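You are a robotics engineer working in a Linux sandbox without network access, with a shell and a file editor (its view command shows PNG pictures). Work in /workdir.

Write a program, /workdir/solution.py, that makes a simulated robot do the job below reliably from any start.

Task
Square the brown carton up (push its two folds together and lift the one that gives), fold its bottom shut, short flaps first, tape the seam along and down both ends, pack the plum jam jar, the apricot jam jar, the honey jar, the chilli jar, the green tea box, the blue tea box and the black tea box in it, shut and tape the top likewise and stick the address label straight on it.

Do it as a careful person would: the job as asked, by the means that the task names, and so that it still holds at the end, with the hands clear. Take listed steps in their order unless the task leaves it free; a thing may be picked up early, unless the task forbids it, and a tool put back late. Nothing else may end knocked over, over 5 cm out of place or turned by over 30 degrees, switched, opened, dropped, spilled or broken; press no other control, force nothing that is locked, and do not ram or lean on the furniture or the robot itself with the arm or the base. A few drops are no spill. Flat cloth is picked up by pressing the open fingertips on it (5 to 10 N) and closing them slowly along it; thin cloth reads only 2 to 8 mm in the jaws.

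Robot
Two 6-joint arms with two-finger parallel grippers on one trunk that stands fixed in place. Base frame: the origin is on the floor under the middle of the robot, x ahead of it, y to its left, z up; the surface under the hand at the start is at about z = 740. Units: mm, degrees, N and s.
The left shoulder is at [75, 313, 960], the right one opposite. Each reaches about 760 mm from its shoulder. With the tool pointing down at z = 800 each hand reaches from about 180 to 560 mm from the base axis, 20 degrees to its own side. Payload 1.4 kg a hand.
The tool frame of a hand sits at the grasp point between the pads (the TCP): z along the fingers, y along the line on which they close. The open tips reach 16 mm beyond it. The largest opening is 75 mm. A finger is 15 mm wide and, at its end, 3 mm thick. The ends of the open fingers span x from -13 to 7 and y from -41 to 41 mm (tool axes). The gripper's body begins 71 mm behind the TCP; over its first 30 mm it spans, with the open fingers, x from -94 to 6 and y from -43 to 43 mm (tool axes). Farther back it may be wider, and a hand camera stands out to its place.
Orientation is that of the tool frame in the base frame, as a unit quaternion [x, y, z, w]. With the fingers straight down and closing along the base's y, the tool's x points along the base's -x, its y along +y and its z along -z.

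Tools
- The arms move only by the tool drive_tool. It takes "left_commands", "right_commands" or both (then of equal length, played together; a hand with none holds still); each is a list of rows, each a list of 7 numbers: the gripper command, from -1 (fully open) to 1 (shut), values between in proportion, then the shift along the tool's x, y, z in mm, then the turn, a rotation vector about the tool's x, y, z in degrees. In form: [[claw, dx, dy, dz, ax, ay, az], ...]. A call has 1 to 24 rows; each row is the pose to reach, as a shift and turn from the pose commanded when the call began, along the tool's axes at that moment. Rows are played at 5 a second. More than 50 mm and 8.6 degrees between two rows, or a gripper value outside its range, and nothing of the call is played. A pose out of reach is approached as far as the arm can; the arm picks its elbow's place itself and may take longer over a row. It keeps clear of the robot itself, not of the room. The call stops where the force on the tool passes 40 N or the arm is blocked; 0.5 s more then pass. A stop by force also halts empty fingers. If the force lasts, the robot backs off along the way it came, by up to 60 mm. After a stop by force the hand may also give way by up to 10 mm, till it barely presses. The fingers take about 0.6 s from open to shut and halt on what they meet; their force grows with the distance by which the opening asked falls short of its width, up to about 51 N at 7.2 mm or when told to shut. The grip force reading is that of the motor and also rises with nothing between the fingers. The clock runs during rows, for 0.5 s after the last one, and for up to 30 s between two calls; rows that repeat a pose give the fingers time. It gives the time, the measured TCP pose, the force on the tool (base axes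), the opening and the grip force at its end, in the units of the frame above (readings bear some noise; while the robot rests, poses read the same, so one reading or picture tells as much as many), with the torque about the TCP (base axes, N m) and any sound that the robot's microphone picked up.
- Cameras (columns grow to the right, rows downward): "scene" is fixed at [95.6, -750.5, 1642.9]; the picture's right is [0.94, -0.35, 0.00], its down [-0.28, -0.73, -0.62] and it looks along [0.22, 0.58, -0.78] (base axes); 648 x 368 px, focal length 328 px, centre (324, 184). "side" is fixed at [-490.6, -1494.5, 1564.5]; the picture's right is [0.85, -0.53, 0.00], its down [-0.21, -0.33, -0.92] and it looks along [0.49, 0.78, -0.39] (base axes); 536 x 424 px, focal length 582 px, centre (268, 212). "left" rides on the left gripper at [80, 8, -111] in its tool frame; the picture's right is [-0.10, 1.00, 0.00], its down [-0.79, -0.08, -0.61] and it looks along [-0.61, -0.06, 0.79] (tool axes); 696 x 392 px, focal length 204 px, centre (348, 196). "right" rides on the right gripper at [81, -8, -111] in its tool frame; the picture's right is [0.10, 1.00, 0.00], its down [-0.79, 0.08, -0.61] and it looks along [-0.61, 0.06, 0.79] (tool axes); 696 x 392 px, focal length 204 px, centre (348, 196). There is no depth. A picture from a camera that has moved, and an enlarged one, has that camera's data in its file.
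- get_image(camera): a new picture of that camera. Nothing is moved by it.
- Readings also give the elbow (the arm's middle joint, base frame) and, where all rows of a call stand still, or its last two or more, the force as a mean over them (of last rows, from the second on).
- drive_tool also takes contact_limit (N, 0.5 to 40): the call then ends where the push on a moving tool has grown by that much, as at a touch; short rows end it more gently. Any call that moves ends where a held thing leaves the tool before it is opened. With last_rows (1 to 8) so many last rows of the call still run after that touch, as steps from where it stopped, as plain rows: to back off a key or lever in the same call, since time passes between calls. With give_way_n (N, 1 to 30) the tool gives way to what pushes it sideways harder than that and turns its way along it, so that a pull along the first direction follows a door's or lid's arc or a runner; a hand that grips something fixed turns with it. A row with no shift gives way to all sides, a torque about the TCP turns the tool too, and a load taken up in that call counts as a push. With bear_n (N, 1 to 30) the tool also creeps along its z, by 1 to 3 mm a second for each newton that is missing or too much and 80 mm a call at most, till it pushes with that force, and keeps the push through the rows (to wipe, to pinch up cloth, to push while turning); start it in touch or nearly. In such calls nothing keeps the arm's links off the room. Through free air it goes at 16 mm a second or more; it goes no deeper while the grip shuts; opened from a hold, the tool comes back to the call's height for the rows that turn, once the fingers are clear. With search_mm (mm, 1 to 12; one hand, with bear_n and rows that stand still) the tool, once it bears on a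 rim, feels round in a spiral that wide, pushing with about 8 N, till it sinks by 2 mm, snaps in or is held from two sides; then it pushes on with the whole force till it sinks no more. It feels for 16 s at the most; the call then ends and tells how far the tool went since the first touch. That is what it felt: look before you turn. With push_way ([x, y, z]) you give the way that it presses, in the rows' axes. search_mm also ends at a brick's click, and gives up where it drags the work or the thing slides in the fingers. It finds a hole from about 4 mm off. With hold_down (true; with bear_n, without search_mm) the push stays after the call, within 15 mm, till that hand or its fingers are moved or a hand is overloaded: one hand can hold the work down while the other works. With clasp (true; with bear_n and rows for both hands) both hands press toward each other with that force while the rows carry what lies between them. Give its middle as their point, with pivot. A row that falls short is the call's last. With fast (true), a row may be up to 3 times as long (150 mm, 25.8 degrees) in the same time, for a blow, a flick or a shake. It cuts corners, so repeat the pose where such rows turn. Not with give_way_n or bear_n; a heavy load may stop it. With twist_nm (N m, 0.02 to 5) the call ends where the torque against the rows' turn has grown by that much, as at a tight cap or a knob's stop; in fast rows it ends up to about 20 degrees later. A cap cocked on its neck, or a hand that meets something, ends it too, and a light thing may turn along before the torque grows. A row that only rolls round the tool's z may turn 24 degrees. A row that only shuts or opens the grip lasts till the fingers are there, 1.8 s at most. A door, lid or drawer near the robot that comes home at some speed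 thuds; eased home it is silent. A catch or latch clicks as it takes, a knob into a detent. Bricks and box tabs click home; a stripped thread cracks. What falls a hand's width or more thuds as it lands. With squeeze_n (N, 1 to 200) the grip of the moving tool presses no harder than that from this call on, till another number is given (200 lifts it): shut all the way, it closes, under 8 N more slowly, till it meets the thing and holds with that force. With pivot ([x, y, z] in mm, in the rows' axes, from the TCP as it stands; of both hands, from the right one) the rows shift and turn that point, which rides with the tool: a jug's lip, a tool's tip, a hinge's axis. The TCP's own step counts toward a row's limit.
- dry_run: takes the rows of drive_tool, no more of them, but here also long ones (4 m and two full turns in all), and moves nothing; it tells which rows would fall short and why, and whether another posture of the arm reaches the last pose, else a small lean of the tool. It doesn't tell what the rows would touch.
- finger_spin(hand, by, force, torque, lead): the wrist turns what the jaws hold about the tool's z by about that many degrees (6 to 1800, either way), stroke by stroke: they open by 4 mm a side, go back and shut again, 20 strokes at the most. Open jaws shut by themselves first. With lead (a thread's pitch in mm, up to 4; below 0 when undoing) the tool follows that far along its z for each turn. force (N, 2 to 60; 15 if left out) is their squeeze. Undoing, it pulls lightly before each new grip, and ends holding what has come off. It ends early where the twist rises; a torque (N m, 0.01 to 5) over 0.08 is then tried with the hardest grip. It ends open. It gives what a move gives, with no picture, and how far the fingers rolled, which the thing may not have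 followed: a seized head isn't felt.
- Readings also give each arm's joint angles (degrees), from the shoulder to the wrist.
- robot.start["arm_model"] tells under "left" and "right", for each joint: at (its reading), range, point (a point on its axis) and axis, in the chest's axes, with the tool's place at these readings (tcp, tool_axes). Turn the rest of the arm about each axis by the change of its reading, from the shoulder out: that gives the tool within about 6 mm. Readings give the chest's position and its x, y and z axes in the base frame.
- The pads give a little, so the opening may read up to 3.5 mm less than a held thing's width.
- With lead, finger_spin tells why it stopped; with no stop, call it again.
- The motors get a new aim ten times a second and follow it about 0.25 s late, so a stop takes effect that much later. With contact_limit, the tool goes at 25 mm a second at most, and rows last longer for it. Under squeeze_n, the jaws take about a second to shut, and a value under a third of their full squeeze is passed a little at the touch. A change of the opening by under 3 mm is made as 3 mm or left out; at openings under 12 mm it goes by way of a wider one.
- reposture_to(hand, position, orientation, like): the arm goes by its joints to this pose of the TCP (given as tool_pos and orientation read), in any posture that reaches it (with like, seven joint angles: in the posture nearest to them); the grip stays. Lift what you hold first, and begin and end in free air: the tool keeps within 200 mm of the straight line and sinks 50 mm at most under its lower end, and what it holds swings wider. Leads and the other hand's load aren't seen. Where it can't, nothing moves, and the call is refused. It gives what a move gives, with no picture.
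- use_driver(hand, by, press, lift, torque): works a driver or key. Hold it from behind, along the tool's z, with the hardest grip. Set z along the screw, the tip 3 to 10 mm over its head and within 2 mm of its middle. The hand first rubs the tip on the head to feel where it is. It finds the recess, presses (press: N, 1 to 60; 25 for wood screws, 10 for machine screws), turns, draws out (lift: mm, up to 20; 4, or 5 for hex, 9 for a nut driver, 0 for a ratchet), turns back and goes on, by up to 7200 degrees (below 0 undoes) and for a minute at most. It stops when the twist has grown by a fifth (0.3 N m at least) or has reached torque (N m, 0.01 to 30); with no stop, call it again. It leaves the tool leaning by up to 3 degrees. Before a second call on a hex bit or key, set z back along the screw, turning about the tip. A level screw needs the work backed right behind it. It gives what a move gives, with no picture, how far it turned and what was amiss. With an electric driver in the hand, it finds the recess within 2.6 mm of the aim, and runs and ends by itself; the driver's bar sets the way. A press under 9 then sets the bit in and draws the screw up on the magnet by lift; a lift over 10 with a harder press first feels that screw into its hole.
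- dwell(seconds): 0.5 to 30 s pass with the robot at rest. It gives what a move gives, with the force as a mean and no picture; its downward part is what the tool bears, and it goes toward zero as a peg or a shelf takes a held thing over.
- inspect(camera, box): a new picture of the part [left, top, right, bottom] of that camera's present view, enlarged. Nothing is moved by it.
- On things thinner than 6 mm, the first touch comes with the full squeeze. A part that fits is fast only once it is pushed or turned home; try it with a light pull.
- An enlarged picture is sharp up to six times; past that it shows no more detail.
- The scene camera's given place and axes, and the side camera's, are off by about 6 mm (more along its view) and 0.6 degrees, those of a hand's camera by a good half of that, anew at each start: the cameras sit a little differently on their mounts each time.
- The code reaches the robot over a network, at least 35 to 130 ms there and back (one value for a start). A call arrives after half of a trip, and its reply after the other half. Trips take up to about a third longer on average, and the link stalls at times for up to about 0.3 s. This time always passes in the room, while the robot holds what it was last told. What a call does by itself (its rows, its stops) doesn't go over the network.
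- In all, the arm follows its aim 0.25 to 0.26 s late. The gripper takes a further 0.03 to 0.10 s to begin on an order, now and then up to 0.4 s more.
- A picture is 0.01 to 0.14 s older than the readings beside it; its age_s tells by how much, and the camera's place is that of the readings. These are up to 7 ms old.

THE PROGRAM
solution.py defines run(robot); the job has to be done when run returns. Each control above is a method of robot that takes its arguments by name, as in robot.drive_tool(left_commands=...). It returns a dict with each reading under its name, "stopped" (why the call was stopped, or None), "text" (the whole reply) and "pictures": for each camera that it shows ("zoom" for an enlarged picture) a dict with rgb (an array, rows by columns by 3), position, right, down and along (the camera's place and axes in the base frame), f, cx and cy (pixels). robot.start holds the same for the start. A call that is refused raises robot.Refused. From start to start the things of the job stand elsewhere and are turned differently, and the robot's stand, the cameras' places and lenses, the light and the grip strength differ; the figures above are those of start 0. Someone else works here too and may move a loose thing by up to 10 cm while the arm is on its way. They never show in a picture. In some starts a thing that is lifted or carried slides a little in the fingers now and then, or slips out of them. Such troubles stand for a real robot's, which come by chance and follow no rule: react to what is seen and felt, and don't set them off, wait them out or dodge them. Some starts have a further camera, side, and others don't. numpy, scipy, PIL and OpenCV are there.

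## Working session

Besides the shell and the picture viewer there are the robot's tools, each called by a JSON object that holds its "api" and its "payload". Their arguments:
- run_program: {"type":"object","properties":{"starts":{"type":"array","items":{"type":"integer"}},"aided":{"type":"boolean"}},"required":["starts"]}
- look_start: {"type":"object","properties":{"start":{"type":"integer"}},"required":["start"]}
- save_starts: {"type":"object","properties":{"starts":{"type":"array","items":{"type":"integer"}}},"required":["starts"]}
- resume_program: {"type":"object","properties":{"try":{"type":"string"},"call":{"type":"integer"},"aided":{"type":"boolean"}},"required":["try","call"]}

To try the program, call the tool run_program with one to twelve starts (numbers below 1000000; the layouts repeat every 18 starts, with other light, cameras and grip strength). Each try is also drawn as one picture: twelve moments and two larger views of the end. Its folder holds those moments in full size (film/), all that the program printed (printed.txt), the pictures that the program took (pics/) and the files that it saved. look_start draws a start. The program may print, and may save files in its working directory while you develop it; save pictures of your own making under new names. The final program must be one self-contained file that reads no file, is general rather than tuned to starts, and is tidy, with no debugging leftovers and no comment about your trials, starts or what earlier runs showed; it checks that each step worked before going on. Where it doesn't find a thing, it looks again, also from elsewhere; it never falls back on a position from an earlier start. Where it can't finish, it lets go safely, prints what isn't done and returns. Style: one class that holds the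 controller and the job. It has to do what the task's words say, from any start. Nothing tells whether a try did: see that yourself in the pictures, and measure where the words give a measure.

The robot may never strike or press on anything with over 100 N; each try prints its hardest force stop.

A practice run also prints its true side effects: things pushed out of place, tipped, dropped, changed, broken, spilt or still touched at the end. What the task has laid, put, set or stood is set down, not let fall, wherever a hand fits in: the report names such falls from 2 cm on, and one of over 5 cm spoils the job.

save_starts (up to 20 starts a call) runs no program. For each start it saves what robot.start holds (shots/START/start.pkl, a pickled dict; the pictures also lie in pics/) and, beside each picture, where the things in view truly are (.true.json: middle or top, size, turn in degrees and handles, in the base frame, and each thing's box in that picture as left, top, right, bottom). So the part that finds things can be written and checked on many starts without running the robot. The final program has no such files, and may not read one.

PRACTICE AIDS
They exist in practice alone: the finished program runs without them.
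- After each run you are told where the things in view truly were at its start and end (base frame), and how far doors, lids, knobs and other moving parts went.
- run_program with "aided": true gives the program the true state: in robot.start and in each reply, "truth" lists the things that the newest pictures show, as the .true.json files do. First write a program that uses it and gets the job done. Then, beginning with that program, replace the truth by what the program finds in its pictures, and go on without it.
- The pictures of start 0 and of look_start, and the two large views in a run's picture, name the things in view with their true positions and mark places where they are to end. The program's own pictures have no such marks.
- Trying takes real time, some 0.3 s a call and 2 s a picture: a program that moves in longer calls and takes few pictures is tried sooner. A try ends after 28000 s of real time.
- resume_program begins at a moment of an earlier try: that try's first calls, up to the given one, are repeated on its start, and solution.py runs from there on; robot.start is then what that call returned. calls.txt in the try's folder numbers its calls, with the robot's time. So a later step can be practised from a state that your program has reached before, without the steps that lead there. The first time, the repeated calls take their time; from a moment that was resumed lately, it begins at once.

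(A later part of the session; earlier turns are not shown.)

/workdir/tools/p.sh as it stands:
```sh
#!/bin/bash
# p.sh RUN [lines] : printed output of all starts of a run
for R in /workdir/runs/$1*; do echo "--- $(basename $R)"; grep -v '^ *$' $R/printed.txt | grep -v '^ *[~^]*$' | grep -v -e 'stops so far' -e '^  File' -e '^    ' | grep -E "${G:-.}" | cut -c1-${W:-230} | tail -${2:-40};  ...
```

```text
truly, at the start (base frame, mm): brown carton middle [463.0, 70.0, 742.0], turned -90.0 degrees; plum jam jar middle [343.0, 237.0, 771.0], turned -158.0 degrees; brown carton inside top [418.0, 70.0, 828.0], turned -90.0 degrees; apricot jam jar middle [340.0, 377.0, 771.0], turned 73.0 degrees; honey jar middle [478.0, 342.0, 771.0], turned -95.0 degrees; chilli jar middle [429.0, 412.0, 771.0], turned 163.0 degrees; green tea box middle [541.0, 331.0, 774.0], turned 80.0 degrees; blue tea box middle [631.0, 294.0, 774.0], turned 121.0 degrees; black tea box middle [644.0, 83.0, 774.0], turned -38.0 degrees; address label middle [513.0, -455.0, 815.0], turned -90.0 degrees; red tape gun middle [477.0, -312.0, 769.0], turned 0.0 degrees; label feeder middle [539.0, -455.0, 777.0], turned -90.0 degrees; brown carton right bottom flap middle [373.0, -135.0, 745.0], turned to -0.0 degrees (shut 90.0, open 0.0); brown carton back bottom flap middle [369.0, -100.0, 752.0], turned to 0.0 degrees (shut 90.0, open 0.0); yellow t-shirt middle [469.0, 693.0, 777.0], its own corners (two of the hem, then the upper outer ends) [[473.0, 614.0, 746.0], [465.0, 686.0, 746.0], [567.0, 742.0, 746.0], [392.0, 638.0, 746.0]], the middle of its top edge [492.0, 777.0, 750.0], 21% lying open; brown carton right wall middle [463.0, -135.0, 745.0], turned to 2.0 degrees (shut 90.0, open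 0.0)
truly, at the end (base frame, mm): brown carton middle [336.0, -53.0, 792.0], turned 91.0 degrees; plum jam jar middle [468.0, -109.0, 778.0], turned -33.0 degrees; brown carton inside top [422.0, -51.0, 748.0], turned 91.0 degrees; apricot jam jar middle [362.0, -107.0, 778.0], turned 46.0 degrees; honey jar middle [470.0, 9.0, 778.0], turned 96.0 degrees; chilli jar middle [421.0, 34.0, 778.0], turned -55.0 degrees; green tea box middle [375.0, -54.0, 777.0], turned 1.0 degrees; blue tea box middle [372.0, 1.0, 781.0], turned 1.0 degrees; black tea box middle [464.0, -50.0, 777.0], turned -179.0 degrees; address label middle [382.0, -50.0, 845.0], turned 1.0 degrees; brown carton left top flap middle [424.0, -128.0, 839.0], turned to 89.8 degrees (shut 90.0, open 0.0); brown carton left wall middle [425.0, -171.0, 792.0], turned to 88.9 degrees (shut 90.0, open 0.0); red tape gun middle [479.0, -313.0, 769.0], turned -1.0 degrees; brown carton front top flap middle [379.0, -52.0, 843.0], turned to 90.1 degrees (shut 90.0, open 0.0); brown carton left bottom flap middle [424.0, -128.0, 745.0], turned to 89.7 degrees (shut 90.0, open 0.0); brown carton right wall middle [420.0, 72.0, 792.0], turned to 88.9 degrees (shut 90.0, open 0.0)
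truly, parts that move: brown carton right bottom flap turns from 90 (shut) to 0 (open) degrees: -0 at the start, -0.5 to 119.4 on the way, 89.7 at the end; brown carton back bottom flap turns from 90 (shut) to 0 (open) degrees: 0 at the start, 0 to 90.3 on the way, 90 at the end; brown carton right wall turns from 90 (shut) to 0 (open) degrees: 2 at the start, 2 to 100.5 on the way, 88.9 at the end; brown carton left bottom flap turns from 90 (shut) to 0 (open) degrees: 0 at the start, -1.5 to 122 on the way, 89.7 at the end; brown carton front bottom flap turns from 90 (shut) to 0 (open) degrees: 0 at the start, -0.7 to 90.3 on the way, 90 at the end; brown carton back wall turns from 90 (shut) to 0 (open) degrees: 178 at the start, 45 to 178 on the way, 91.1 at the end; brown carton back top flap turns from 90 (shut) to 0 (open) degrees: 0 at the start, -0.7 to 90.3 on the way, 90 at the end; brown carton left wall turns from 90 (shut) to 0 (open) degrees: 2 at the start, 2 to 135 on the way, 88.9 at the end

start 70: the program ran to its end; ended at 1516 s after 730 calls; force stops 0; side effects: none; picture: runs/077_start70/film.png
truly, at the start (base frame, mm): brown carton middle [364.0, 111.0, 742.0], turned -71.0 degrees; plum jam jar middle [413.0, 388.0, 771.0], turned -83.0 degrees; brown carton inside top [321.0, 97.0, 828.0], turned -71.0 degrees; apricot jam jar middle [387.0, 463.0, 771.0], turned 174.0 degrees; honey jar middle [369.0, 288.0, 771.0], turned -71.0 degrees; chilli jar middle [287.0, 365.0, 771.0], turned -35.0 degrees; green tea box middle [517.0, 362.0, 774.0], turned -115.0 degrees; blue tea box middle [582.0, 191.0, 774.0], turned 72.0 degrees; black tea box middle [451.0, 553.0, 774.0], turned -121.0 degrees; address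 label middle [421.0, -445.0, 815.0], turned -94.0 degrees; brown carton back bottom flap middle [330.0, -80.0, 752.0], turned to 0.0 degrees (shut 90.0, open 0.0); brown carton front bottom flap middle [275.0, 81.0, 742.0], turned to 0.0 degrees (shut 90.0, open 0.0); brown carton left bottom flap middle [267.0, 115.0, 749.0], turned to 0.0 degrees (shut 90.0, open 0.0); brown carton right bottom flap middle [345.0, -112.0, 745.0], turned to -0.0 degrees (shut 90.0, open 0.0); brown carton back wall middle [419.0, -50.0, 752.0], turned to 178.0 degrees (shut 90.0, open 0.0); brown carton left wall middle [352.0, 144.0, 749.0], turned to 2.0 degrees (shut 90.0, open 0.0)
truly, at the end (base frame, mm): brown carton middle [330.0, -39.0, 792.0], turned 92.0 degrees; plum jam jar middle [416.0, 52.0, 778.0], turned 75.0 degrees; brown carton inside top [417.0, -35.0, 748.0], turned 92.0 degrees; apricot jam jar middle [463.0, 24.0, 778.0], turned 69.0 degrees; honey jar middle [371.0, -93.0, 778.0], turned 32.0 degrees; chilli jar middle [472.0, -89.0, 778.0], turned -147.0 degrees; green tea box middle [466.0, -32.0, 777.0], turned 3.0 degrees; blue tea box middle [372.0, -37.0, 777.0], turned -178.0 degrees; black tea box middle [369.0, 15.0, 781.0], turned 1.0 degrees; address label middle [377.0, -28.0, 845.0], turned 2.0 degrees; brown carton left top flap middle [420.0, -112.0, 839.0], turned to 89.9 degrees (shut 90.0, open 0.0); red tape gun middle [433.0, -258.0, 769.0], turned 3.0 degrees; label feeder middle [447.0, -446.0, 777.0], turned -94.0 degrees; brown carton left wall middle [422.0, -156.0, 792.0], turned to 89.0 degrees (shut 90.0, open 0.0); brown carton right wall middle [412.0, 88.0, 792.0], turned to 89.0 degrees (shut 90.0, open 0.0); brown carton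 right top flap middle [414.0, 45.0, 839.0], turned to 89.9 degrees (shut 90.0, open 0.0)
truly, parts that move: brown carton back bottom flap turns from 90 (shut) to 0 (open) degrees: 0 at the start, -1.5 to 90.3 on the way, 90 at the end; brown carton front bottom flap turns from 90 (shut) to 0 (open) degrees: 0 at the start, -1 to 90.3 on the way, 90 at the end; brown carton left bottom flap turns from 90 (shut) to 0 (open) degrees: 0 at the start, -0.4 to 122.6 on the way, 89.7 at the end; brown carton right bottom flap turns from 90 (shut) to 0 (open) degrees: -0 at the start, -0 to 116.9 on the way, 89.7 at the end; brown carton back wall turns from 90 (shut) to 0 (open) degrees: 178 at the start, 45 to 178 on the way, 91 at the end; brown carton left wall turns from 90 (shut) to 0 (open) degrees: 2 at the start, 2 to 135 on the way, 89 at the end; brown carton left top flap turns from 90 (shut) to 0 (open) degrees: 0 at the start, 0 to 109.4 on the way, 89.9 at the end; brown carton right wall turns from 90 (shut) to 0 (open) degrees: 2 at the start, 2 to 135 on the way, 89 at the end

start 71: the program ran to its end; ended at 1875 s after 925 calls; force stops 0; side effects: parcel back top is still touched; parcel gun is still touched; picture: runs/077_start71/film.png
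truly, at the start (base frame, mm): brown carton middle [487.0, 93.0, 742.0], turned -103.0 degrees; plum jam jar middle [324.0, 286.0, 771.0], turned -38.0 degrees; brown carton inside top [443.0, 103.0, 828.0], turned -103.0 degrees; apricot jam jar middle [441.0, 319.0, 771.0], turned -25.0 degrees; honey jar middle [424.0, 409.0, 771.0], turned -131.0 degrees; chilli jar middle [590.0, 366.0, 771.0], turned -31.0 degrees; green tea box middle [292.0, 94.0, 774.0], turned -91.0 degrees; blue tea box middle [547.0, 285.0, 774.0], turned -168.0 degrees; black tea box middle [677.0, 331.0, 774.0], turned -37.0 degrees; address label middle [444.0, -462.0, 815.0], turned -93.0 degrees; brown carton back bottom flap middle [358.0, -52.0, 752.0], turned to 0.0 degrees (shut 90.0, open 0.0); brown carton back wall middle [449.0, -73.0, 752.0], turned to 178.0 degrees (shut 90.0, open 0.0); brown carton front bottom flap middle [395.0, 113.0, 742.0], turned to 0.0 degrees (shut 90.0, open 0.0); brown carton left bottom flap middle [407.0, 147.0, 749.0], turned to 0.0 degrees (shut 90.0, open 0.0); brown carton left wall middle [494.0, 127.0, 749.0], turned to 2.0 degrees (shut 90.0, open 0.0); brown carton back top flap middle [541.0, -93.0, 752.0], turned to 0.0 degrees (shut 90.0, open 0.0)
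truly, at the end (base frame, mm): brown carton middle [415.0, -96.0, 792.0], turned 131.0 degrees; plum jam jar middle [471.0, -117.0, 778.0], turned 4.0 degrees; brown carton inside top [480.0, -39.0, 748.0], turned 131.0 degrees; apricot jam jar middle [551.0, -47.0, 778.0], turned -106.0 degrees; honey jar middle [424.0, 30.0, 778.0], turned -92.0 degrees; chilli jar middle [474.0, 34.0, 778.0], turned 74.0 degrees; green tea box middle [518.0, -5.0, 777.0], turned 44.0 degrees; blue tea box middle [449.0, -71.0, 777.0], turned 41.0 degrees; black tea box middle [409.0, -28.0, 781.0], turned -139.0 degrees; address label middle [444.0, -463.0, 815.0], turned -93.0 degrees; brown carton back top flap middle [509.0, -6.0, 843.0], turned to 90.3 degrees (shut 90.0, open 0.0); red tape gun middle [393.0, 52.0, 998.0], turned -52.0 degrees; brown carton right top flap middle [428.0, 23.0, 839.0], turned to 90.0 degrees (shut 90.0, open 0.0); brown carton back wall middle [542.0, 23.0, 792.0], turned to 92.0 degrees (shut 90.0, open 0.0); brown carton front top flap middle [447.0, -68.0, 843.0], turned to 90.3 degrees (shut 90.0, open 0.0); brown carton right wall middle [398.0, 55.0, 792.0], turned to 88.0 degrees (shut 90.0, open 0.0)
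truly, parts that move: brown carton back bottom flap turns from 90 (shut) to 0 (open) degrees: 0 at the start, -1 to 90.3 on the way, 90 at the end; brown carton back wall turns from 90 (shut) to 0 (open) degrees: 178 at the start, 45 to 178 on the way, 92 at the end; brown carton front bottom flap turns from 90 (shut) to 0 (open) degrees: 0 at the start, 0 to 90.3 on the way, 90 at the end; brown carton left bottom flap turns from 90 (shut) to 0 (open) degrees: 0 at the start, -0.6 to 125.6 on the way, 89.7 at the end; brown carton left wall turns from 90 (shut) to 0 (open) degrees: 2 at the start, 2 to 135 on the way, 88 at the end; brown carton back top flap turns from 90 (shut) to 0 (open) degrees: 0 at the start, -1 to 90.3 on the way, 90.3 at the end; brown carton right bottom flap turns from 90 (shut) to 0 (open) degrees: -0 at the start, -0.4 to 119.5 on the way, 89.7 at the end; brown carton right wall turns from 90 (shut) to 0 (open) degrees: 2 at the start, 2 to 135 on the way, 88 at the end

start 72: the program ran to its end; ended at 1470 s after 727 calls; force stops 0; side effects: none; picture: runs/077_start72/film.png
truly, at the start (base frame, mm): brown carton middle [340.0, -42.0, 742.0], turned -74.0 degrees; plum jam jar middle [339.0, 149.0, 771.0], turned -44.0 degrees; brown carton inside top [297.0, -54.0, 828.0], turned -74.0 degrees; apricot jam jar middle [302.0, 310.0, 771.0], turned 149.0 degrees; honey jar middle [528.0, 221.0, 771.0], turned 53.0 degrees; chilli jar middle [422.0, 285.0, 771.0], turned -81.0 degrees; green tea box middle [441.0, 155.0, 774.0], turned -108.0 degrees; blue tea box middle [619.0, 256.0, 774.0], turned 93.0 degrees; black tea box middle [574.0, 5.0, 774.0], turned -152.0 degrees; address label middle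 [339.0, -590.0, 815.0], turned -91.0 degrees; brown carton left bottom flap middle [244.0, -33.0, 749.0], turned to 0.0 degrees (shut 90.0, open 0.0); brown carton front bottom flap middle [249.0, -68.0, 742.0], turned to 0.0 degrees (shut 90.0, open 0.0); brown carton left wall middle [330.0, -8.0, 749.0], turned to 2.0 degrees (shut 90.0, open 0.0); brown carton left top flap middle [417.0, 16.0, 749.0], turned to 0.0 degrees (shut 90.0, open 0.0); brown carton front top flap middle [430.0, -17.0, 742.0], turned to 0.0 degrees (shut 90.0, open 0.0); brown carton back bottom flap middle [296.0, -231.0, 752.0], turned to 0.0 degrees (shut 90.0, open 0.0)
truly, at the end (base frame, mm): brown carton middle [322.0, -55.0, 792.0], turned 93.0 degrees; plum jam jar middle [451.0, 5.0, 778.0], turned -12.0 degrees; brown carton inside top [408.0, -50.0, 748.0], turned 93.0 degrees; apricot jam jar middle [464.0, -107.0, 778.0], turned 50.0 degrees; honey jar middle [368.0, -115.0, 778.0], turned 168.0 degrees; chilli jar middle [408.0, 36.0, 778.0], turned -56.0 degrees; green tea box middle [363.0, -58.0, 777.0], turned 3.0 degrees; blue tea box middle [360.0, -5.0, 781.0], turned -177.0 degrees; black tea box middle [452.0, -52.0, 777.0], turned -177.0 degrees; address label middle [367.0, -52.0, 845.0], turned 5.0 degrees; brown carton left top flap middle [412.0, -126.0, 839.0], turned to 89.9 degrees (shut 90.0, open 0.0); brown carton left wall middle [416.0, -170.0, 792.0], turned to 88.8 degrees (shut 90.0, open 0.0); red tape gun middle [448.0, -399.0, 769.0], turned 8.0 degrees; brown carton front top flap middle [365.0, -52.0, 843.0], turned to 90.1 degrees (shut 90.0, open 0.0); brown carton right wall middle [401.0, 74.0, 792.0], turned to 88.8 degrees (shut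 90.0, open 0.0); brown carton left bottom flap middle [412.0, -126.0, 745.0], turned to 89.7 degrees (shut 90.0, open 0.0)
truly, parts that move: brown carton left bottom flap turns from 90 (shut) to 0 (open) degrees: 0 at the start, -0.3 to 120.6 on the way, 89.7 at the end; brown carton front bottom flap turns from 90 (shut) to 0 (open) degrees: 0 at the start, 0 to 90.3 on the way, 90 at the end; brown carton left wall turns from 90 (shut) to 0 (open) degrees: 2 at the start, 2 to 135 on the way, 88.8 at the end; brown carton left top flap turns from 90 (shut) to 0 (open) degrees: 0 at the start, -0.1 to 109.6 on the way, 89.9 at the end; brown carton front top flap turns from 90 (shut) to 0 (open) degrees: 0 at the start, 0 to 90.3 on the way, 90.1 at the end; brown carton back bottom flap turns from 90 (shut) to 0 (open) degrees: 0 at the start, 0 to 90.3 on the way, 90 at the end; brown carton right bottom flap turns from 90 (shut) to 0 (open) degrees: -0 at the start, -0.3 to 116 on the way, 89.7 at the end; brown carton back wall turns from 90 (shut) to 0 (open) degrees: 178 at the start, 45 to 178 on the way, 91.2 at the end

start 73: the program ran to its end; ended at 1401 s after 653 calls; force stops 0; side effects: none; picture: runs/077_start73/film.png
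truly, at the start (base frame, mm): brown carton middle [363.0, 170.0, 742.0], turned -90.0 degrees; plum jam jar middle [213.0, 329.0, 771.0], turned -35.0 degrees; brown carton inside top [318.0, 170.0, 828.0], turned -90.0 degrees; apricot jam jar middle [521.0, 484.0, 771.0], turned 170.0 degrees; honey jar middle [236.0, 524.0, 771.0], turned -123.0 degrees; chilli jar middle [415.0, 521.0, 771.0], turned 153.0 degrees; green tea box middle [472.0, 347.0, 774.0], turned -115.0 degrees; blue tea box middle [248.0, 419.0, 774.0], turned 156.0 degrees; black tea box middle [352.0, 324.0, 774.0], turned 82.0 degrees; address label middle [413.0, -355.0, 815.0], turned -90.0 degrees; brown carton back bottom flap middle [269.0, 0.0, 752.0], turned to 0.0 degrees (shut 90.0, open 0.0); brown carton back wall middle [363.0, 0.0, 752.0], turned to 178.0 degrees (shut 90.0, open 0.0); brown carton left bottom flap middle [273.0, 205.0, 749.0], turned to 0.0 degrees (shut 90.0, open 0.0); brown carton front bottom flap middle [269.0, 170.0, 742.0], turned to 0.0 degrees (shut 90.0, open 0.0); brown carton left wall middle [363.0, 205.0, 749.0], turned to 2.0 degrees (shut 90.0, open 0.0); brown carton back top flap middle [457.0, 0.0, 752.0], turned to 0.0 degrees (shut 90.0, open 0.0)
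truly, at the end (base frame, mm): brown carton middle [327.0, 8.0, 792.0], turned 91.0 degrees; plum jam jar middle [472.0, 66.0, 778.0], turned 177.0 degrees; brown carton inside top [413.0, 10.0, 748.0], turned 91.0 degrees; apricot jam jar middle [461.0, -45.0, 778.0], turned 70.0 degrees; honey jar middle [419.0, 106.0, 778.0], turned 80.0 degrees; chilli jar middle [363.0, -45.0, 778.0], turned -147.0 degrees; green tea box middle [368.0, 11.0, 777.0], turned 179.0 degrees; blue tea box middle [461.0, 11.0, 777.0], turned 0.0 degrees; black tea box middle [370.0, 61.0, 781.0], turned 180.0 degrees; address label middle [367.0, 12.0, 845.0], turned 1.0 degrees; label feeder middle [439.0, -355.0, 777.0], turned -90.0 degrees; red tape gun middle [376.0, -212.0, 769.0], turned -2.0 degrees; brown carton right top flap middle [414.0, 92.0, 839.0], turned to 89.9 degrees (shut 90.0, open 0.0); brown carton right wall middle [411.0, 135.0, 792.0], turned to 87.8 degrees (shut 90.0, open 0.0); brown carton left wall middle [416.0, -109.0, 792.0], turned to 87.8 degrees (shut 90.0, open 0.0); brown carton left top flap middle [413.0, -66.0, 839.0], turned to 89.9 degrees (shut 90.0, open 0.0)
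truly, parts that move: brown carton back bottom flap turns from 90 (shut) to 0 (open) degrees: 0 at the start, -0.8 to 90.3 on the way, 90 at the end; brown carton back wall turns from 90 (shut) to 0 (open) degrees: 178 at the start, 45 to 178 on the way, 92.2 at the end; brown carton left bottom flap turns from 90 (shut) to 0 (open) degrees: 0 at the start, 0 to 121.7 on the way, 89.7 at the end; brown carton front bottom flap turns from 90 (shut) to 0 (open) degrees: 0 at the start, 0 to 90.3 on the way, 90 at the end; brown carton left wall turns from 90 (shut) to 0 (open) degrees: 2 at the start, 2 to 135 on the way, 87.8 at the end; brown carton back top flap turns from 90 (shut) to 0 (open) degrees: 0 at the start, -1.1 to 90.3 on the way, 90 at the end; brown carton left top flap turns from 90 (shut) to 0 (open) degrees: 0 at the start, 0 to 109.4 on the way, 89.9 at the end; brown carton right bottom flap turns from 90 (shut) to 0 (open) degrees: -0 at the start, -0 to 117.1 on the way, 90 at the end

start 74: the program ran to its end; ended at 1422 s after 687 calls; force stops 0; side effects: none; picture: runs/077_start74/film.png
truly, at the start (base frame, mm): brown carton middle [463.0, 120.0, 742.0], turned -90.0 degrees; plum jam jar middle [420.0, 466.0, 771.0], turned -136.0 degrees; brown carton inside top [418.0, 120.0, 828.0], turned -90.0 degrees; apricot jam jar middle [299.0, 348.0, 771.0], turned 68.0 degrees; honey jar middle [637.0, 310.0, 771.0], turned -25.0 degrees; chilli jar middle [461.0, 327.0, 771.0], turned 172.0 degrees; green tea box middle [546.0, 477.0, 774.0], turned -180.0 degrees; blue tea box middle [309.0, 432.0, 774.0], turned -3.0 degrees; black tea box middle [541.0, 305.0, 774.0], turned 89.0 degrees; address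 label middle [513.0, -405.0, 815.0], turned -90.0 degrees; brown carton back bottom flap middle [369.0, -50.0, 752.0], turned to 0.0 degrees (shut 90.0, open 0.0); brown carton front bottom flap middle [369.0, 120.0, 742.0], turned to 0.0 degrees (shut 90.0, open 0.0); brown carton left bottom flap middle [373.0, 155.0, 749.0], turned to 0.0 degrees (shut 90.0, open 0.0); brown carton back wall middle [463.0, -50.0, 752.0], turned to 178.0 degrees (shut 90.0, open 0.0); brown carton left wall middle [463.0, 155.0, 749.0], turned to 2.0 degrees (shut 90.0, open 0.0); brown carton back top flap middle [557.0, -50.0, 752.0], turned to 0.0 degrees (shut 90.0, open 0.0)
truly, at the end (base frame, mm): brown carton middle [329.0, -41.0, 792.0], turned 91.0 degrees; plum jam jar middle [421.0, 49.0, 778.0], turned -150.0 degrees; brown carton inside top [416.0, -40.0, 748.0], turned 91.0 degrees; apricot jam jar middle [366.0, -95.0, 778.0], turned 150.0 degrees; honey jar middle [467.0, 18.0, 778.0], turned -31.0 degrees; chilli jar middle [465.0, -92.0, 778.0], turned 93.0 degrees; green tea box middle [373.0, 12.0, 781.0], turned -180.0 degrees; blue tea box middle [468.0, -41.0, 777.0], turned -179.0 degrees; black tea box middle [371.0, -42.0, 777.0], turned 180.0 degrees; address label middle [375.0, -34.0, 845.0], turned 1.0 degrees; brown carton left top flap middle [416.0, -117.0, 839.0], turned to 89.9 degrees (shut 90.0, open 0.0); brown carton left wall middle [418.0, -160.0, 792.0], turned to 88.7 degrees (shut 90.0, open 0.0); red tape gun middle [471.0, -266.0, 769.0], turned -1.0 degrees; brown carton front top flap middle [372.0, -40.0, 843.0], turned to 90.2 degrees (shut 90.0, open 0.0); brown carton right wall middle [414.0, 84.0, 792.0], turned to 88.7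 degrees (shut 90.0, open 0.0); brown carton right top flap middle [415.0, 41.0, 839.0], turned to 89.9 degrees (shut 90.0, open 0.0)
truly, parts that move: brown carton back bottom flap turns from 90 (shut) to 0 (open) degrees: 0 at the start, 0 to 90.3 on the way, 90 at the end; brown carton front bottom flap turns from 90 (shut) to 0 (open) degrees: 0 at the start, 0 to 90.3 on the way, 90 at the end; brown carton left bottom flap turns from 90 (shut) to 0 (open) degrees: 0 at the start, -1.1 to 117.8 on the way, 89.7 at the end; brown carton back wall turns from 90 (shut) to 0 (open) degrees: 178 at the start, 45 to 178 on the way, 91.3 at the end; brown carton left wall turns from 90 (shut) to 0 (open) degrees: 2 at the start, 2 to 135 on the way, 88.7 at the end; brown carton back top flap turns from 90 (shut) to 0 (open) degrees: 0 at the start, -0.7 to 90.3 on the way, 90 at the end; brown carton right bottom flap turns from 90 (shut) to 0 (open) degrees: -0 at the start, -0.7 to 120.5 on the way, 89.9 at the end; brown carton front top flap turns from 90 (shut) to 0 (open) degrees: 0 at the start, 0 to 90.3 on the way, 90.2 at the end

start 75: the program ran to its end; ended at 1559 s after 771 calls; force stops 0; side effects: none; picture: runs/077_start75/film.png
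truly, at the start (base frame, mm): brown carton middle [433.0, 60.0, 742.0], turned -69.0 degrees; plum jam jar middle [577.0, 293.0, 771.0], turned -9.0 degrees; brown carton inside top [391.0, 44.0, 828.0], turned -69.0 degrees; apricot jam jar middle [368.0, 267.0, 771.0], turned -163.0 degrees; honey jar middle [648.0, 29.0, 771.0], turned -112.0 degrees; chilli jar middle [445.0, 300.0, 771.0], turned 47.0 degrees; green tea box middle [702.0, 288.0, 774.0], turned 160.0 degrees; blue tea box middle [409.0, 434.0, 774.0], turned -131.0 degrees; black tea box middle [600.0, 419.0, 774.0], turned -43.0 degrees; address label middle [502.0, -470.0, 815.0], turned -82.0 degrees; brown carton front bottom flap middle [346.0, 26.0, 742.0], turned to 0.0 degrees (shut 90.0, open 0.0); brown carton left bottom flap middle [336.0, 60.0, 749.0], turned to 0.0 degrees (shut 90.0, open 0.0); brown carton back bottom flap middle [408.0, -132.0, 752.0], turned to 0.0 degrees (shut 90.0, open 0.0); brown carton left wall middle [420.0, 93.0, 749.0], turned to 2.0 degrees (shut 90.0, open 0.0); brown carton right bottom flap middle [424.0, -163.0, 745.0], turned to -0.0 degrees (shut 90.0, open 0.0); brown carton back wall middle [495.0, -98.0, 752.0], turned to 178.0 degrees (shut 90.0, open 0.0)
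truly, at the end (base frame, mm): brown carton middle [327.0, -61.0, 792.0], turned 92.0 degrees; plum jam jar middle [465.0, -5.0, 778.0], turned -75.0 degrees; brown carton inside top [414.0, -58.0, 748.0], turned 92.0 degrees; apricot jam jar middle [475.0, -118.0, 778.0], turned 21.0 degrees; honey jar middle [416.0, 29.0, 778.0], turned -28.0 degrees; chilli jar middle [367.0, -120.0, 778.0], turned 107.0 degrees; green tea box middle [375.0, -9.0, 781.0], turned 0.0 degrees; blue tea box middle [469.0, -62.0, 777.0], turned 3.0 degrees; black tea box middle [368.0, -65.0, 777.0], turned 0.0 degrees; address label middle [374.0, -61.0, 845.0], turned 2.0 degrees; brown carton left top flap middle [415.0, -135.0, 839.0], turned to 89.9 degrees (shut 90.0, open 0.0); brown carton left wall middle [417.0, -178.0, 792.0], turned to 88.7 degrees (shut 90.0, open 0.0); brown carton front top flap middle [370.0, -60.0, 843.0], turned to 90.2 degrees (shut 90.0, open 0.0); red tape gun middle [496.0, -278.0, 769.0], turned -11.0 degrees; brown carton right wall middle [410.0, 65.0, 792.0], turned to 88.7 degrees (shut 90.0, open 0.0); brown carton left bottom flap middle [415.0, -135.0, 745.0], turned to 89.7 degrees (shut 90.0, open 0.0)
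truly, parts that move: brown carton front bottom flap turns from 90 (shut) to 0 (open) degrees: 0 at the start, 0 to 90.3 on the way, 90 at the end; brown carton left bottom flap turns from 90 (shut) to 0 (open) degrees: 0 at the start, -1 to 121 on the way, 89.7 at the end; brown carton back bottom flap turns from 90 (shut) to 0 (open) degrees: 0 at the start, 0 to 90.3 on the way, 90 at the end; brown carton left wall turns from 90 (shut) to 0 (open) degrees: 2 at the start, 2 to 135 on the way, 88.7 at the end; brown carton right bottom flap turns from 90 (shut) to 0 (open) degrees: -0 at the start, -0.2 to 119 on the way, 89.7 at the end; brown carton back wall turns from 90 (shut) to 0 (open) degrees: 178 at the start, 45 to 178 on the way, 91.3 at the end; brown carton left top flap turns from 90 (shut) to 0 (open) degrees: 0 at the start, -0.2 to 109.5 on the way, 89.9 at the end; brown carton back top flap turns from 90 (shut) to 0 (open) degrees: 0 at the start, -0.3 to 90.3 on the way, 90 at the end

start 76: the program ran to its end; ended at 1803 s after 838 calls; force stops 0; side effects: none; picture: runs/077_start76/film.png
truly, at the start (base frame, mm): brown carton middle [352.0, 58.0, 742.0], turned -67.0 degrees; plum jam jar middle [350.0, 286.0, 771.0], turned -109.0 degrees; brown carton inside top [311.0, 40.0, 828.0], turned -67.0 degrees; apricot jam jar middle [279.0, 425.0, 771.0], turned -159.0 degrees; honey jar middle [551.0, 308.0, 771.0], turned 141.0 degrees; chilli jar middle [605.0, 230.0, 771.0], turned -18.0 degrees; green tea box middle [581.0, 392.0, 774.0], turned -6.0 degrees; blue tea box middle [441.0, 355.0, 774.0], turned -159.0 degrees; black tea box middle [453.0, 469.0, 774.0], turned -180.0 degrees; address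 label middle [576.0, -469.0, 815.0], turned -109.0 degrees; brown carton front bottom flap middle [266.0, 21.0, 742.0], turned to 0.0 degrees (shut 90.0, open 0.0); brown carton left bottom flap middle [256.0, 55.0, 749.0], turned to 0.0 degrees (shut 90.0, open 0.0); brown carton left wall middle [339.0, 90.0, 749.0], turned to 2.0 degrees (shut 90.0, open 0.0); brown carton back bottom flap middle [331.0, -135.0, 752.0], turned to 0.0 degrees (shut 90.0, open 0.0); brown carton back wall middle [418.0, -99.0, 752.0], turned to 178.0 degrees (shut 90.0, open 0.0); brown carton right bottom flap middle [348.0, -166.0, 745.0], turned to -0.0 degrees (shut 90.0, open 0.0)
truly, at the end (base frame, mm): brown carton middle [327.0, -56.0, 792.0], turned 92.0 degrees; plum jam jar middle [371.0, -115.0, 778.0], turned -113.0 degrees; brown carton inside top [414.0, -53.0, 748.0], turned 92.0 degrees; apricot jam jar middle [470.0, -111.0, 778.0], turned 88.0 degrees; honey jar middle [415.0, 31.0, 778.0], turned 158.0 degrees; chilli jar middle [461.0, 2.0, 778.0], turned -178.0 degrees; green tea box middle [371.0, -9.0, 781.0], turned -177.0 degrees; blue tea box middle [463.0, -59.0, 777.0], turned 3.0 degrees; black tea box middle [376.0, -64.0, 777.0], turned 2.0 degrees; address label middle [373.0, -51.0, 845.0], turned 2.0 degrees; brown carton left top flap middle [415.0, -129.0, 839.0], turned to 89.9 degrees (shut 90.0, open 0.0); brown carton left wall middle [417.0, -172.0, 792.0], turned to 87.9 degrees (shut 90.0, open 0.0); red tape gun middle [426.0, -286.0, 769.0], turned 4.0 degrees; brown carton front top flap middle [370.0, -54.0, 843.0], turned to 90.1 degrees (shut 90.0, open 0.0); brown carton right wall middle [410.0, 72.0, 792.0], turned to 87.9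 degrees (shut 90.0, open 0.0); brown carton left bottom flap middle [415.0, -129.0, 745.0], turned to 89.7 degrees (shut 90.0, open 0.0)
truly, parts that move: brown carton front bottom flap turns from 90 (shut) to 0 (open) degrees: 0 at the start, 0 to 90.3 on the way, 90 at the end; brown carton left bottom flap turns from 90 (shut) to 0 (open) degrees: 0 at the start, 0 to 123.4 on the way, 89.7 at the end; brown carton left wall turns from 90 (shut) to 0 (open) degrees: 2 at the start, 2 to 135 on the way, 87.9 at the end; brown carton back bottom flap turns from 90 (shut) to 0 (open) degrees: 0 at the start, 0 to 90.3 on the way, 90 at the end; brown carton back wall turns from 90 (shut) to 0 (open) degrees: 178 at the start, 45 to 178 on the way, 92.1 at the end; brown carton right bottom flap turns from 90 (shut) to 0 (open) degrees: -0 at the start, -1.1 to 116.9 on the way, 89.7 at the end; brown carton left top flap turns from 90 (shut) to 0 (open) degrees: 0 at the start, 0 to 109.5 on the way, 89.9 at the end; brown carton back top flap turns from 90 (shut) to 0 (open) degrees: 0 at the start, -1 to 90.3 on the way, 90 at the end

start 77: the program ran to its end; ended at 1500 s after 717 calls; force stops 0; side effects: none; picture: runs/077_start77/film.png
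truly, at the start (base frame, mm): plum jam jar middle [363.0, 280.0, 771.0], turned -54.0 degrees; brown carton inside top [378.0, 100.0, 828.0], turned -85.0 degrees; apricot jam jar middle [374.0, 532.0, 771.0], turned -110.0 degrees; honey jar middle [360.0, 376.0, 771.0], turned 129.0 degrees; chilli jar middle [446.0, 463.0, 771.0], turned 93.0 degrees; green tea box middle [550.0, 292.0, 774.0], turned -44.0 degrees; blue tea box middle [444.0, 362.0, 774.0], turned 90.0 degrees; black tea box middle [555.0, 452.0, 774.0], turned -94.0 degrees; address label middle [466.0, -423.0, 815.0], turned -110.0 degrees; brown carton back bottom flap middle [343.0, -74.0, 752.0], turned to 0.0 degrees (shut 90.0, open 0.0); brown carton front bottom flap middle [329.0, 95.0, 742.0], turned to 0.0 degrees (shut 90.0, open 0.0); brown carton left bottom flap middle [330.0, 131.0, 749.0], turned to 0.0 degrees (shut 90.0, open 0.0); brown carton right bottom flap middle [350.0, -108.0, 745.0], turned to -0.0 degrees (shut 90.0, open 0.0); brown carton back wall middle [437.0, -66.0, 752.0], turned to 178.0 degrees (shut 90.0, open 0.0); brown carton left wall middle [419.0, 138.0, 749.0], turned to 2.0 degrees (shut 90.0, open 0.0); brown carton right wall middle [440.0, -101.0, 745.0], turned to 2.0 degrees (shut 90.0, open 0.0)
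truly, at the end (base frame, mm): brown carton middle [328.0, -35.0, 792.0], turned 91.0 degrees; plum jam jar middle [416.0, 61.0, 778.0], turned 147.0 degrees; brown carton inside top [415.0, -32.0, 748.0], turned 91.0 degrees; apricot jam jar middle [470.0, -87.0, 778.0], turned 126.0 degrees; honey jar middle [471.0, 31.0, 778.0], turned -39.0 degrees; chilli jar middle [364.0, -89.0, 778.0], turned -14.0 degrees; green tea box middle [362.0, 13.0, 781.0], turned 2.0 degrees; blue tea box middle [467.0, -34.0, 777.0], turned -177.0 degrees; black tea box middle [370.0, -40.0, 777.0], turned 1.0 degrees; address label middle [377.0, -32.0, 845.0], turned 2.0 degrees; brown carton left top flap middle [416.0, -109.0, 839.0], turned to 89.8 degrees (shut 90.0, open 0.0); brown carton left wall middle [418.0, -152.0, 792.0], turned to 88.2 degrees (shut 90.0, open 0.0); label feeder middle [490.0, -432.0, 777.0], turned -110.0 degrees; red tape gun middle [483.0, -257.0, 769.0], turned 2.0 degrees; brown carton front top flap middle [371.0, -34.0, 843.0], turned to 90.1 degrees (shut 90.0, open 0.0); brown carton right wall middle [412.0, 92.0, 792.0], turned to 88.2 degrees (shut 90.0, open 0.0)
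truly, parts that move: brown carton back bottom flap turns from 90 (shut) to 0 (open) degrees: 0 at the start, 0 to 90.3 on the way, 90 at the end; brown carton front bottom flap turns from 90 (shut) to 0 (open) degrees: 0 at the start, 0 to 90.3 on the way, 90 at the end; brown carton left bottom flap turns from 90 (shut) to 0 (open) degrees: 0 at the start, -0.3 to 120.1 on the way, 89.7 at the end; brown carton right bottom flap turns from 90 (shut) to 0 (open) degrees: -0 at the start, -0 to 123.9 on the way, 89.7 at the end; brown carton back wall turns from 90 (shut) to 0 (open) degrees: 178 at the start, 45 to 178 on the way, 91.8 at the end; brown carton left wall turns from 90 (shut) to 0 (open) degrees: 2 at the start, 2 to 135 on the way, 88.2 at the end; brown carton right wall turns from 90 (shut) to 0 (open) degrees: 2 at the start, 2 to 135 on the way, 88.2 at the end; brown carton back top flap turns from 90 (shut) to 0 (open) degrees: 0 at the start, -0.4 to 90.3 on the way, 90 at the end
```

```bash
cd /workdir && G='!!|Trying|##|Error' W=170 tools/p.sh 077 | head -150; wc -l src/*.py
```

```text
--- 077_start66
  !! [115|37] make_room:1413/set_aside:1392
Trying again: there is no way to move a good.
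  !! [118|37] make_room:1413/set_aside:1392
Trying again: there is no way to move a good.
  !! [122|37] make_room:1413/set_aside:1392
Trying again: there is no way to move a good.
  !! [126|37] make_room:1413/set_aside:1392
Trying again: there is no way to move a good.
  !! [130|37] make_room:1413/set_aside:1392
  !! [130|37] attempt:2167/attempt:2039/make_room:1413/set_aside:1392
Trying again: there is no way to move a good.
  !! [144|39] make_room:1413/set_aside:1392
Trying again: there is no way to move a good.
  !! [148|39] make_room:1413/set_aside:1392
Trying again: there is no way to move a good.
  !! [152|39] make_room:1413/set_aside:1392
Trying again: there is no way to move a good.
  !! [156|39] make_room:1413/set_aside:1392
Trying again: there is no way to move a good.
  !! [160|39] make_room:1413/set_aside:1392
  !! [160|39] attempt:2167/attempt:2039/make_room:1413/set_aside:1392
Trying again: there is no way to move a good.
  !! [174|41] make_room:1413/set_aside:1392
Trying again: there is no way to move a good.
  !! [178|41] make_room:1413/set_aside:1392
Trying again: there is no way to move a good.
  !! [182|41] make_room:1413/set_aside:1392
  !! [182|41] attempt:2167/attempt:2039/make_room:1413/set_aside:1392
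RuntimeError: there is no way to move a good
--- 077_start67
  ## 280 heard: snap
  !! [431|74] pack_next:1424/set_aside:1394/take_good:1330/check_good:1349
Trying again: a good is not as it was.
  !! [435|74] pack_next:1424/set_aside:1392
Trying again: there is no way to move a good.
  !! [439|74] pack_next:1424/set_aside:1392
Trying again: there is no way to move a good.
  !! [443|74] pack_next:1424/set_aside:1392
Trying again: there is no way to move a good.
  !! [447|74] pack_next:1424/set_aside:1392
  !! [447|74] attempt:2167/attempt:2039/pack_next:1424/set_aside:1392
Trying again: there is no way to move a good.
  !! [451|74] pack_next:1424/set_aside:1392
Trying again: there is no way to move a good.
  !! [455|74] pack_next:1424/set_aside:1392
Trying again: there is no way to move a good.
  !! [459|74] pack_next:1424/set_aside:1392
Trying again: there is no way to move a good.
  !! [463|74] pack_next:1424/set_aside:1392
Trying again: there is no way to move a good.
  !! [467|74] pack_next:1424/set_aside:1392
  !! [467|74] attempt:2167/attempt:2039/pack_next:1424/set_aside:1392
Trying again: there is no way to move a good.
  !! [471|74] pack_next:1424/set_aside:1392
Trying again: there is no way to move a good.
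  !! [475|74] pack_next:1424/set_aside:1392
Trying again: there is no way to move a good.
  !! [479|74] pack_next:1424/set_aside:1392
  !! [479|74] attempt:2167/attempt:2039/pack_next:1424/set_aside:1392
RuntimeError: there is no way to move a good
--- 077_start68
  ## 268 heard: snap
  ## 479 stopped in row 1 (left hand): the held thing left the tool; the commanded pose is now the measured one
  !! [479|81] set_aside:1394/take_good:1337/take:1290/jaws:875
Trying again: stopped in row 1 (left hand): the held thing left the tool; the commanded pose is now the measured one.
  ## 483 heard: thud
  !! [491|85] pack_next:1424/set_aside:1394/take_good:1330/check_good:1349
Trying again: a good is not as it was.
  ## 598 heard: rip, snap, rip
  ## 613 heard: snap, rip, snap, rip, snap
--- 077_start69
  ## 266 heard: snap
  !! [480|78] pack_next:1429/take_good:1337/take:1291
Trying again: the left hand has missed a good.
  !! [491|79] pack_next:1429/take_good:1337/take:1291
Trying again: the left hand has missed a good.
  ## 578 heard: rip, snap, rip
  ## 593 heard: snap, rip, snap, rip, snap
--- 077_start70
  !! [129|39] open_carton:2050/square_up:1496/prise_open:1476
Trying again: the carton doesn't open.
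  ## 134 heard: thud
  ## 159 the left forearm leant on something, up to 5 N
  ## 160 the left forearm leant on something, up to 5 N
  !! [196|49] stand_bottom_up:1566
Trying again: the carton doesn't stand up.
  ## 309 heard: snap
  !! [406|74] pack_next:1429/take_good:1330/check_good:1349
Trying again: a good is not as it was.
  ## 634 heard: snap
--- 077_start71
  ## 278 heard: snap
  ## 408 stopped in row 3 (left hand): the held thing left the tool; the commanded pose is now the measured one
  !! [408|69] pack_next:1429/take_good:1337/take:1294
Trying again: stopped in row 3 (left hand): the held thing left the tool; the commanded pose is now the measured one.
  ## 600 the left forearm leant on something, up to 8 N
  !! [629|95] seal:2055/check_tape:1912
Trying again: the tape is not all on.
  ## 673 heard: rip, snap, rip
  ## 685 right hand out of reach, approached as far as the arm can: row 4 (row 4: the arm would meet the other arm; short by 4.0 mm and 1.0 degrees)
  !! [685|101] seal:2054/tape:1875/roll:1858
Trying again: right hand out of reach, approached as far as the arm can: row 4 (row 4: the arm would meet the other arm; short by 4.0 mm and 1.0 degrees).
  ## 688 the left forearm leant on something, up to 4 N
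  ## 692 heard: snap
  ## 742 heard: rip, snap, rip
  ## 754 right hand out of reach, approached as far as the arm can: row 6 (row 6: the arm would meet the other arm; short by 5.0 mm and 1.0 degrees)
  !! [754|107] seal:2054/tape:1875/roll:1858
Trying again: right hand out of reach, approached as far as the arm can: row 6 (row 6: the arm would meet the other arm; short by 5.0 mm and 1.0 degrees).
  ## 757 the left forearm leant on something, up to 8 N
  ## 758 the left forearm leant on something, up to 4 N
  ## 759 the left forearm leant on something, up to 4 N
  ## 761 heard: snap
  ## 803 stopped in row 24 (right hand): the arm was blocked; the commanded pose is now the measured one
  !! [803|112] ready_gun:1850/approach:970/move:964
Trying again: stopped in row 24 (right hand): the arm was blocked; the commanded pose is now the measured one.
  ## 846 heard: rip, snap, rip
  ## 856 left hand out of reach, approached as far as the arm can: row 18 (row 18: the arm can't take that pose from this posture; short by 3.0 mm and 1.0 degrees)
  !! [856|116] seal:2054/tape:1873
Trying again: left hand out of reach, approached as far as the arm can: row 18 (row 18: the arm can't take that pose from this posture; short by 3.0 mm and 1.0 degrees).
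  ## 862 heard: snap
  ## 913 heard: rip, snap, rip
  ## 925 right hand out of reach, approached as far as the arm can: row 6 (row 6: the arm would meet the other arm; short by 5.0 mm and 1.0 degrees)
  !! [925|122] seal:2054/tape:1875/roll:1858
RuntimeError: right hand out of reach, approached as far as the arm can: row 6 (row 6: the arm would meet the other arm; short by 5.0 mm and 1.0 degrees)
--- 077_start72
  ## 175 the left forearm leant on something, up to 5 N
  ## 176 the left forearm leant on something, up to 6 N
  ## 177 the left forearm leant on something, up to 6 N
  ## 319 heard: snap
  ## 629 heard: snap
--- 077_start73
  ## 272 heard: snap
  ## 554 heard: snap
--- 077_start74
  ## 278 heard: snap
  ## 591 heard: snap
--- 077_start75
  ## 177 the left forearm leant on something, up to 5 N
  ## 178 the left forearm leant on something, up to 7 N
  ## 179 the left forearm leant on something, up to 7 N
  ## 308 heard: snap
  !! [403|73] pack_next:1429/take_good:1330/check_good:1349
Trying again: a good is not as it was.
  ## 617 heard: rip, snap, rip
  ## 632 heard: snap, rip, snap, rip, snap
  ## 679 stopped in row 14 (right hand): the held thing left the tool; the commanded pose is now the measured one
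  !! [679|101] return_gun:1809/move_gun:1801/lay_gun:1793/move:964
Trying again: stopped in row 14 (right hand): the held thing left the tool; the commanded pose is now the measured one.
--- 077_start76
   206 src/a_geometry.py
   178 src/b_image.py
   124 src/b_shapes.py
   180 src/b_work.py
   304 src/c_motion.py
    76 src/d_views.py
    98 src/dev.py
   169 src/e_sight.py
   216 src/f_goods.py
   300 src/g_carton.py
   159 src/h_tape.py
    87 src/i_label.py
    84 src/j_job.py
     4 src/z_run.py
  2185 total
```

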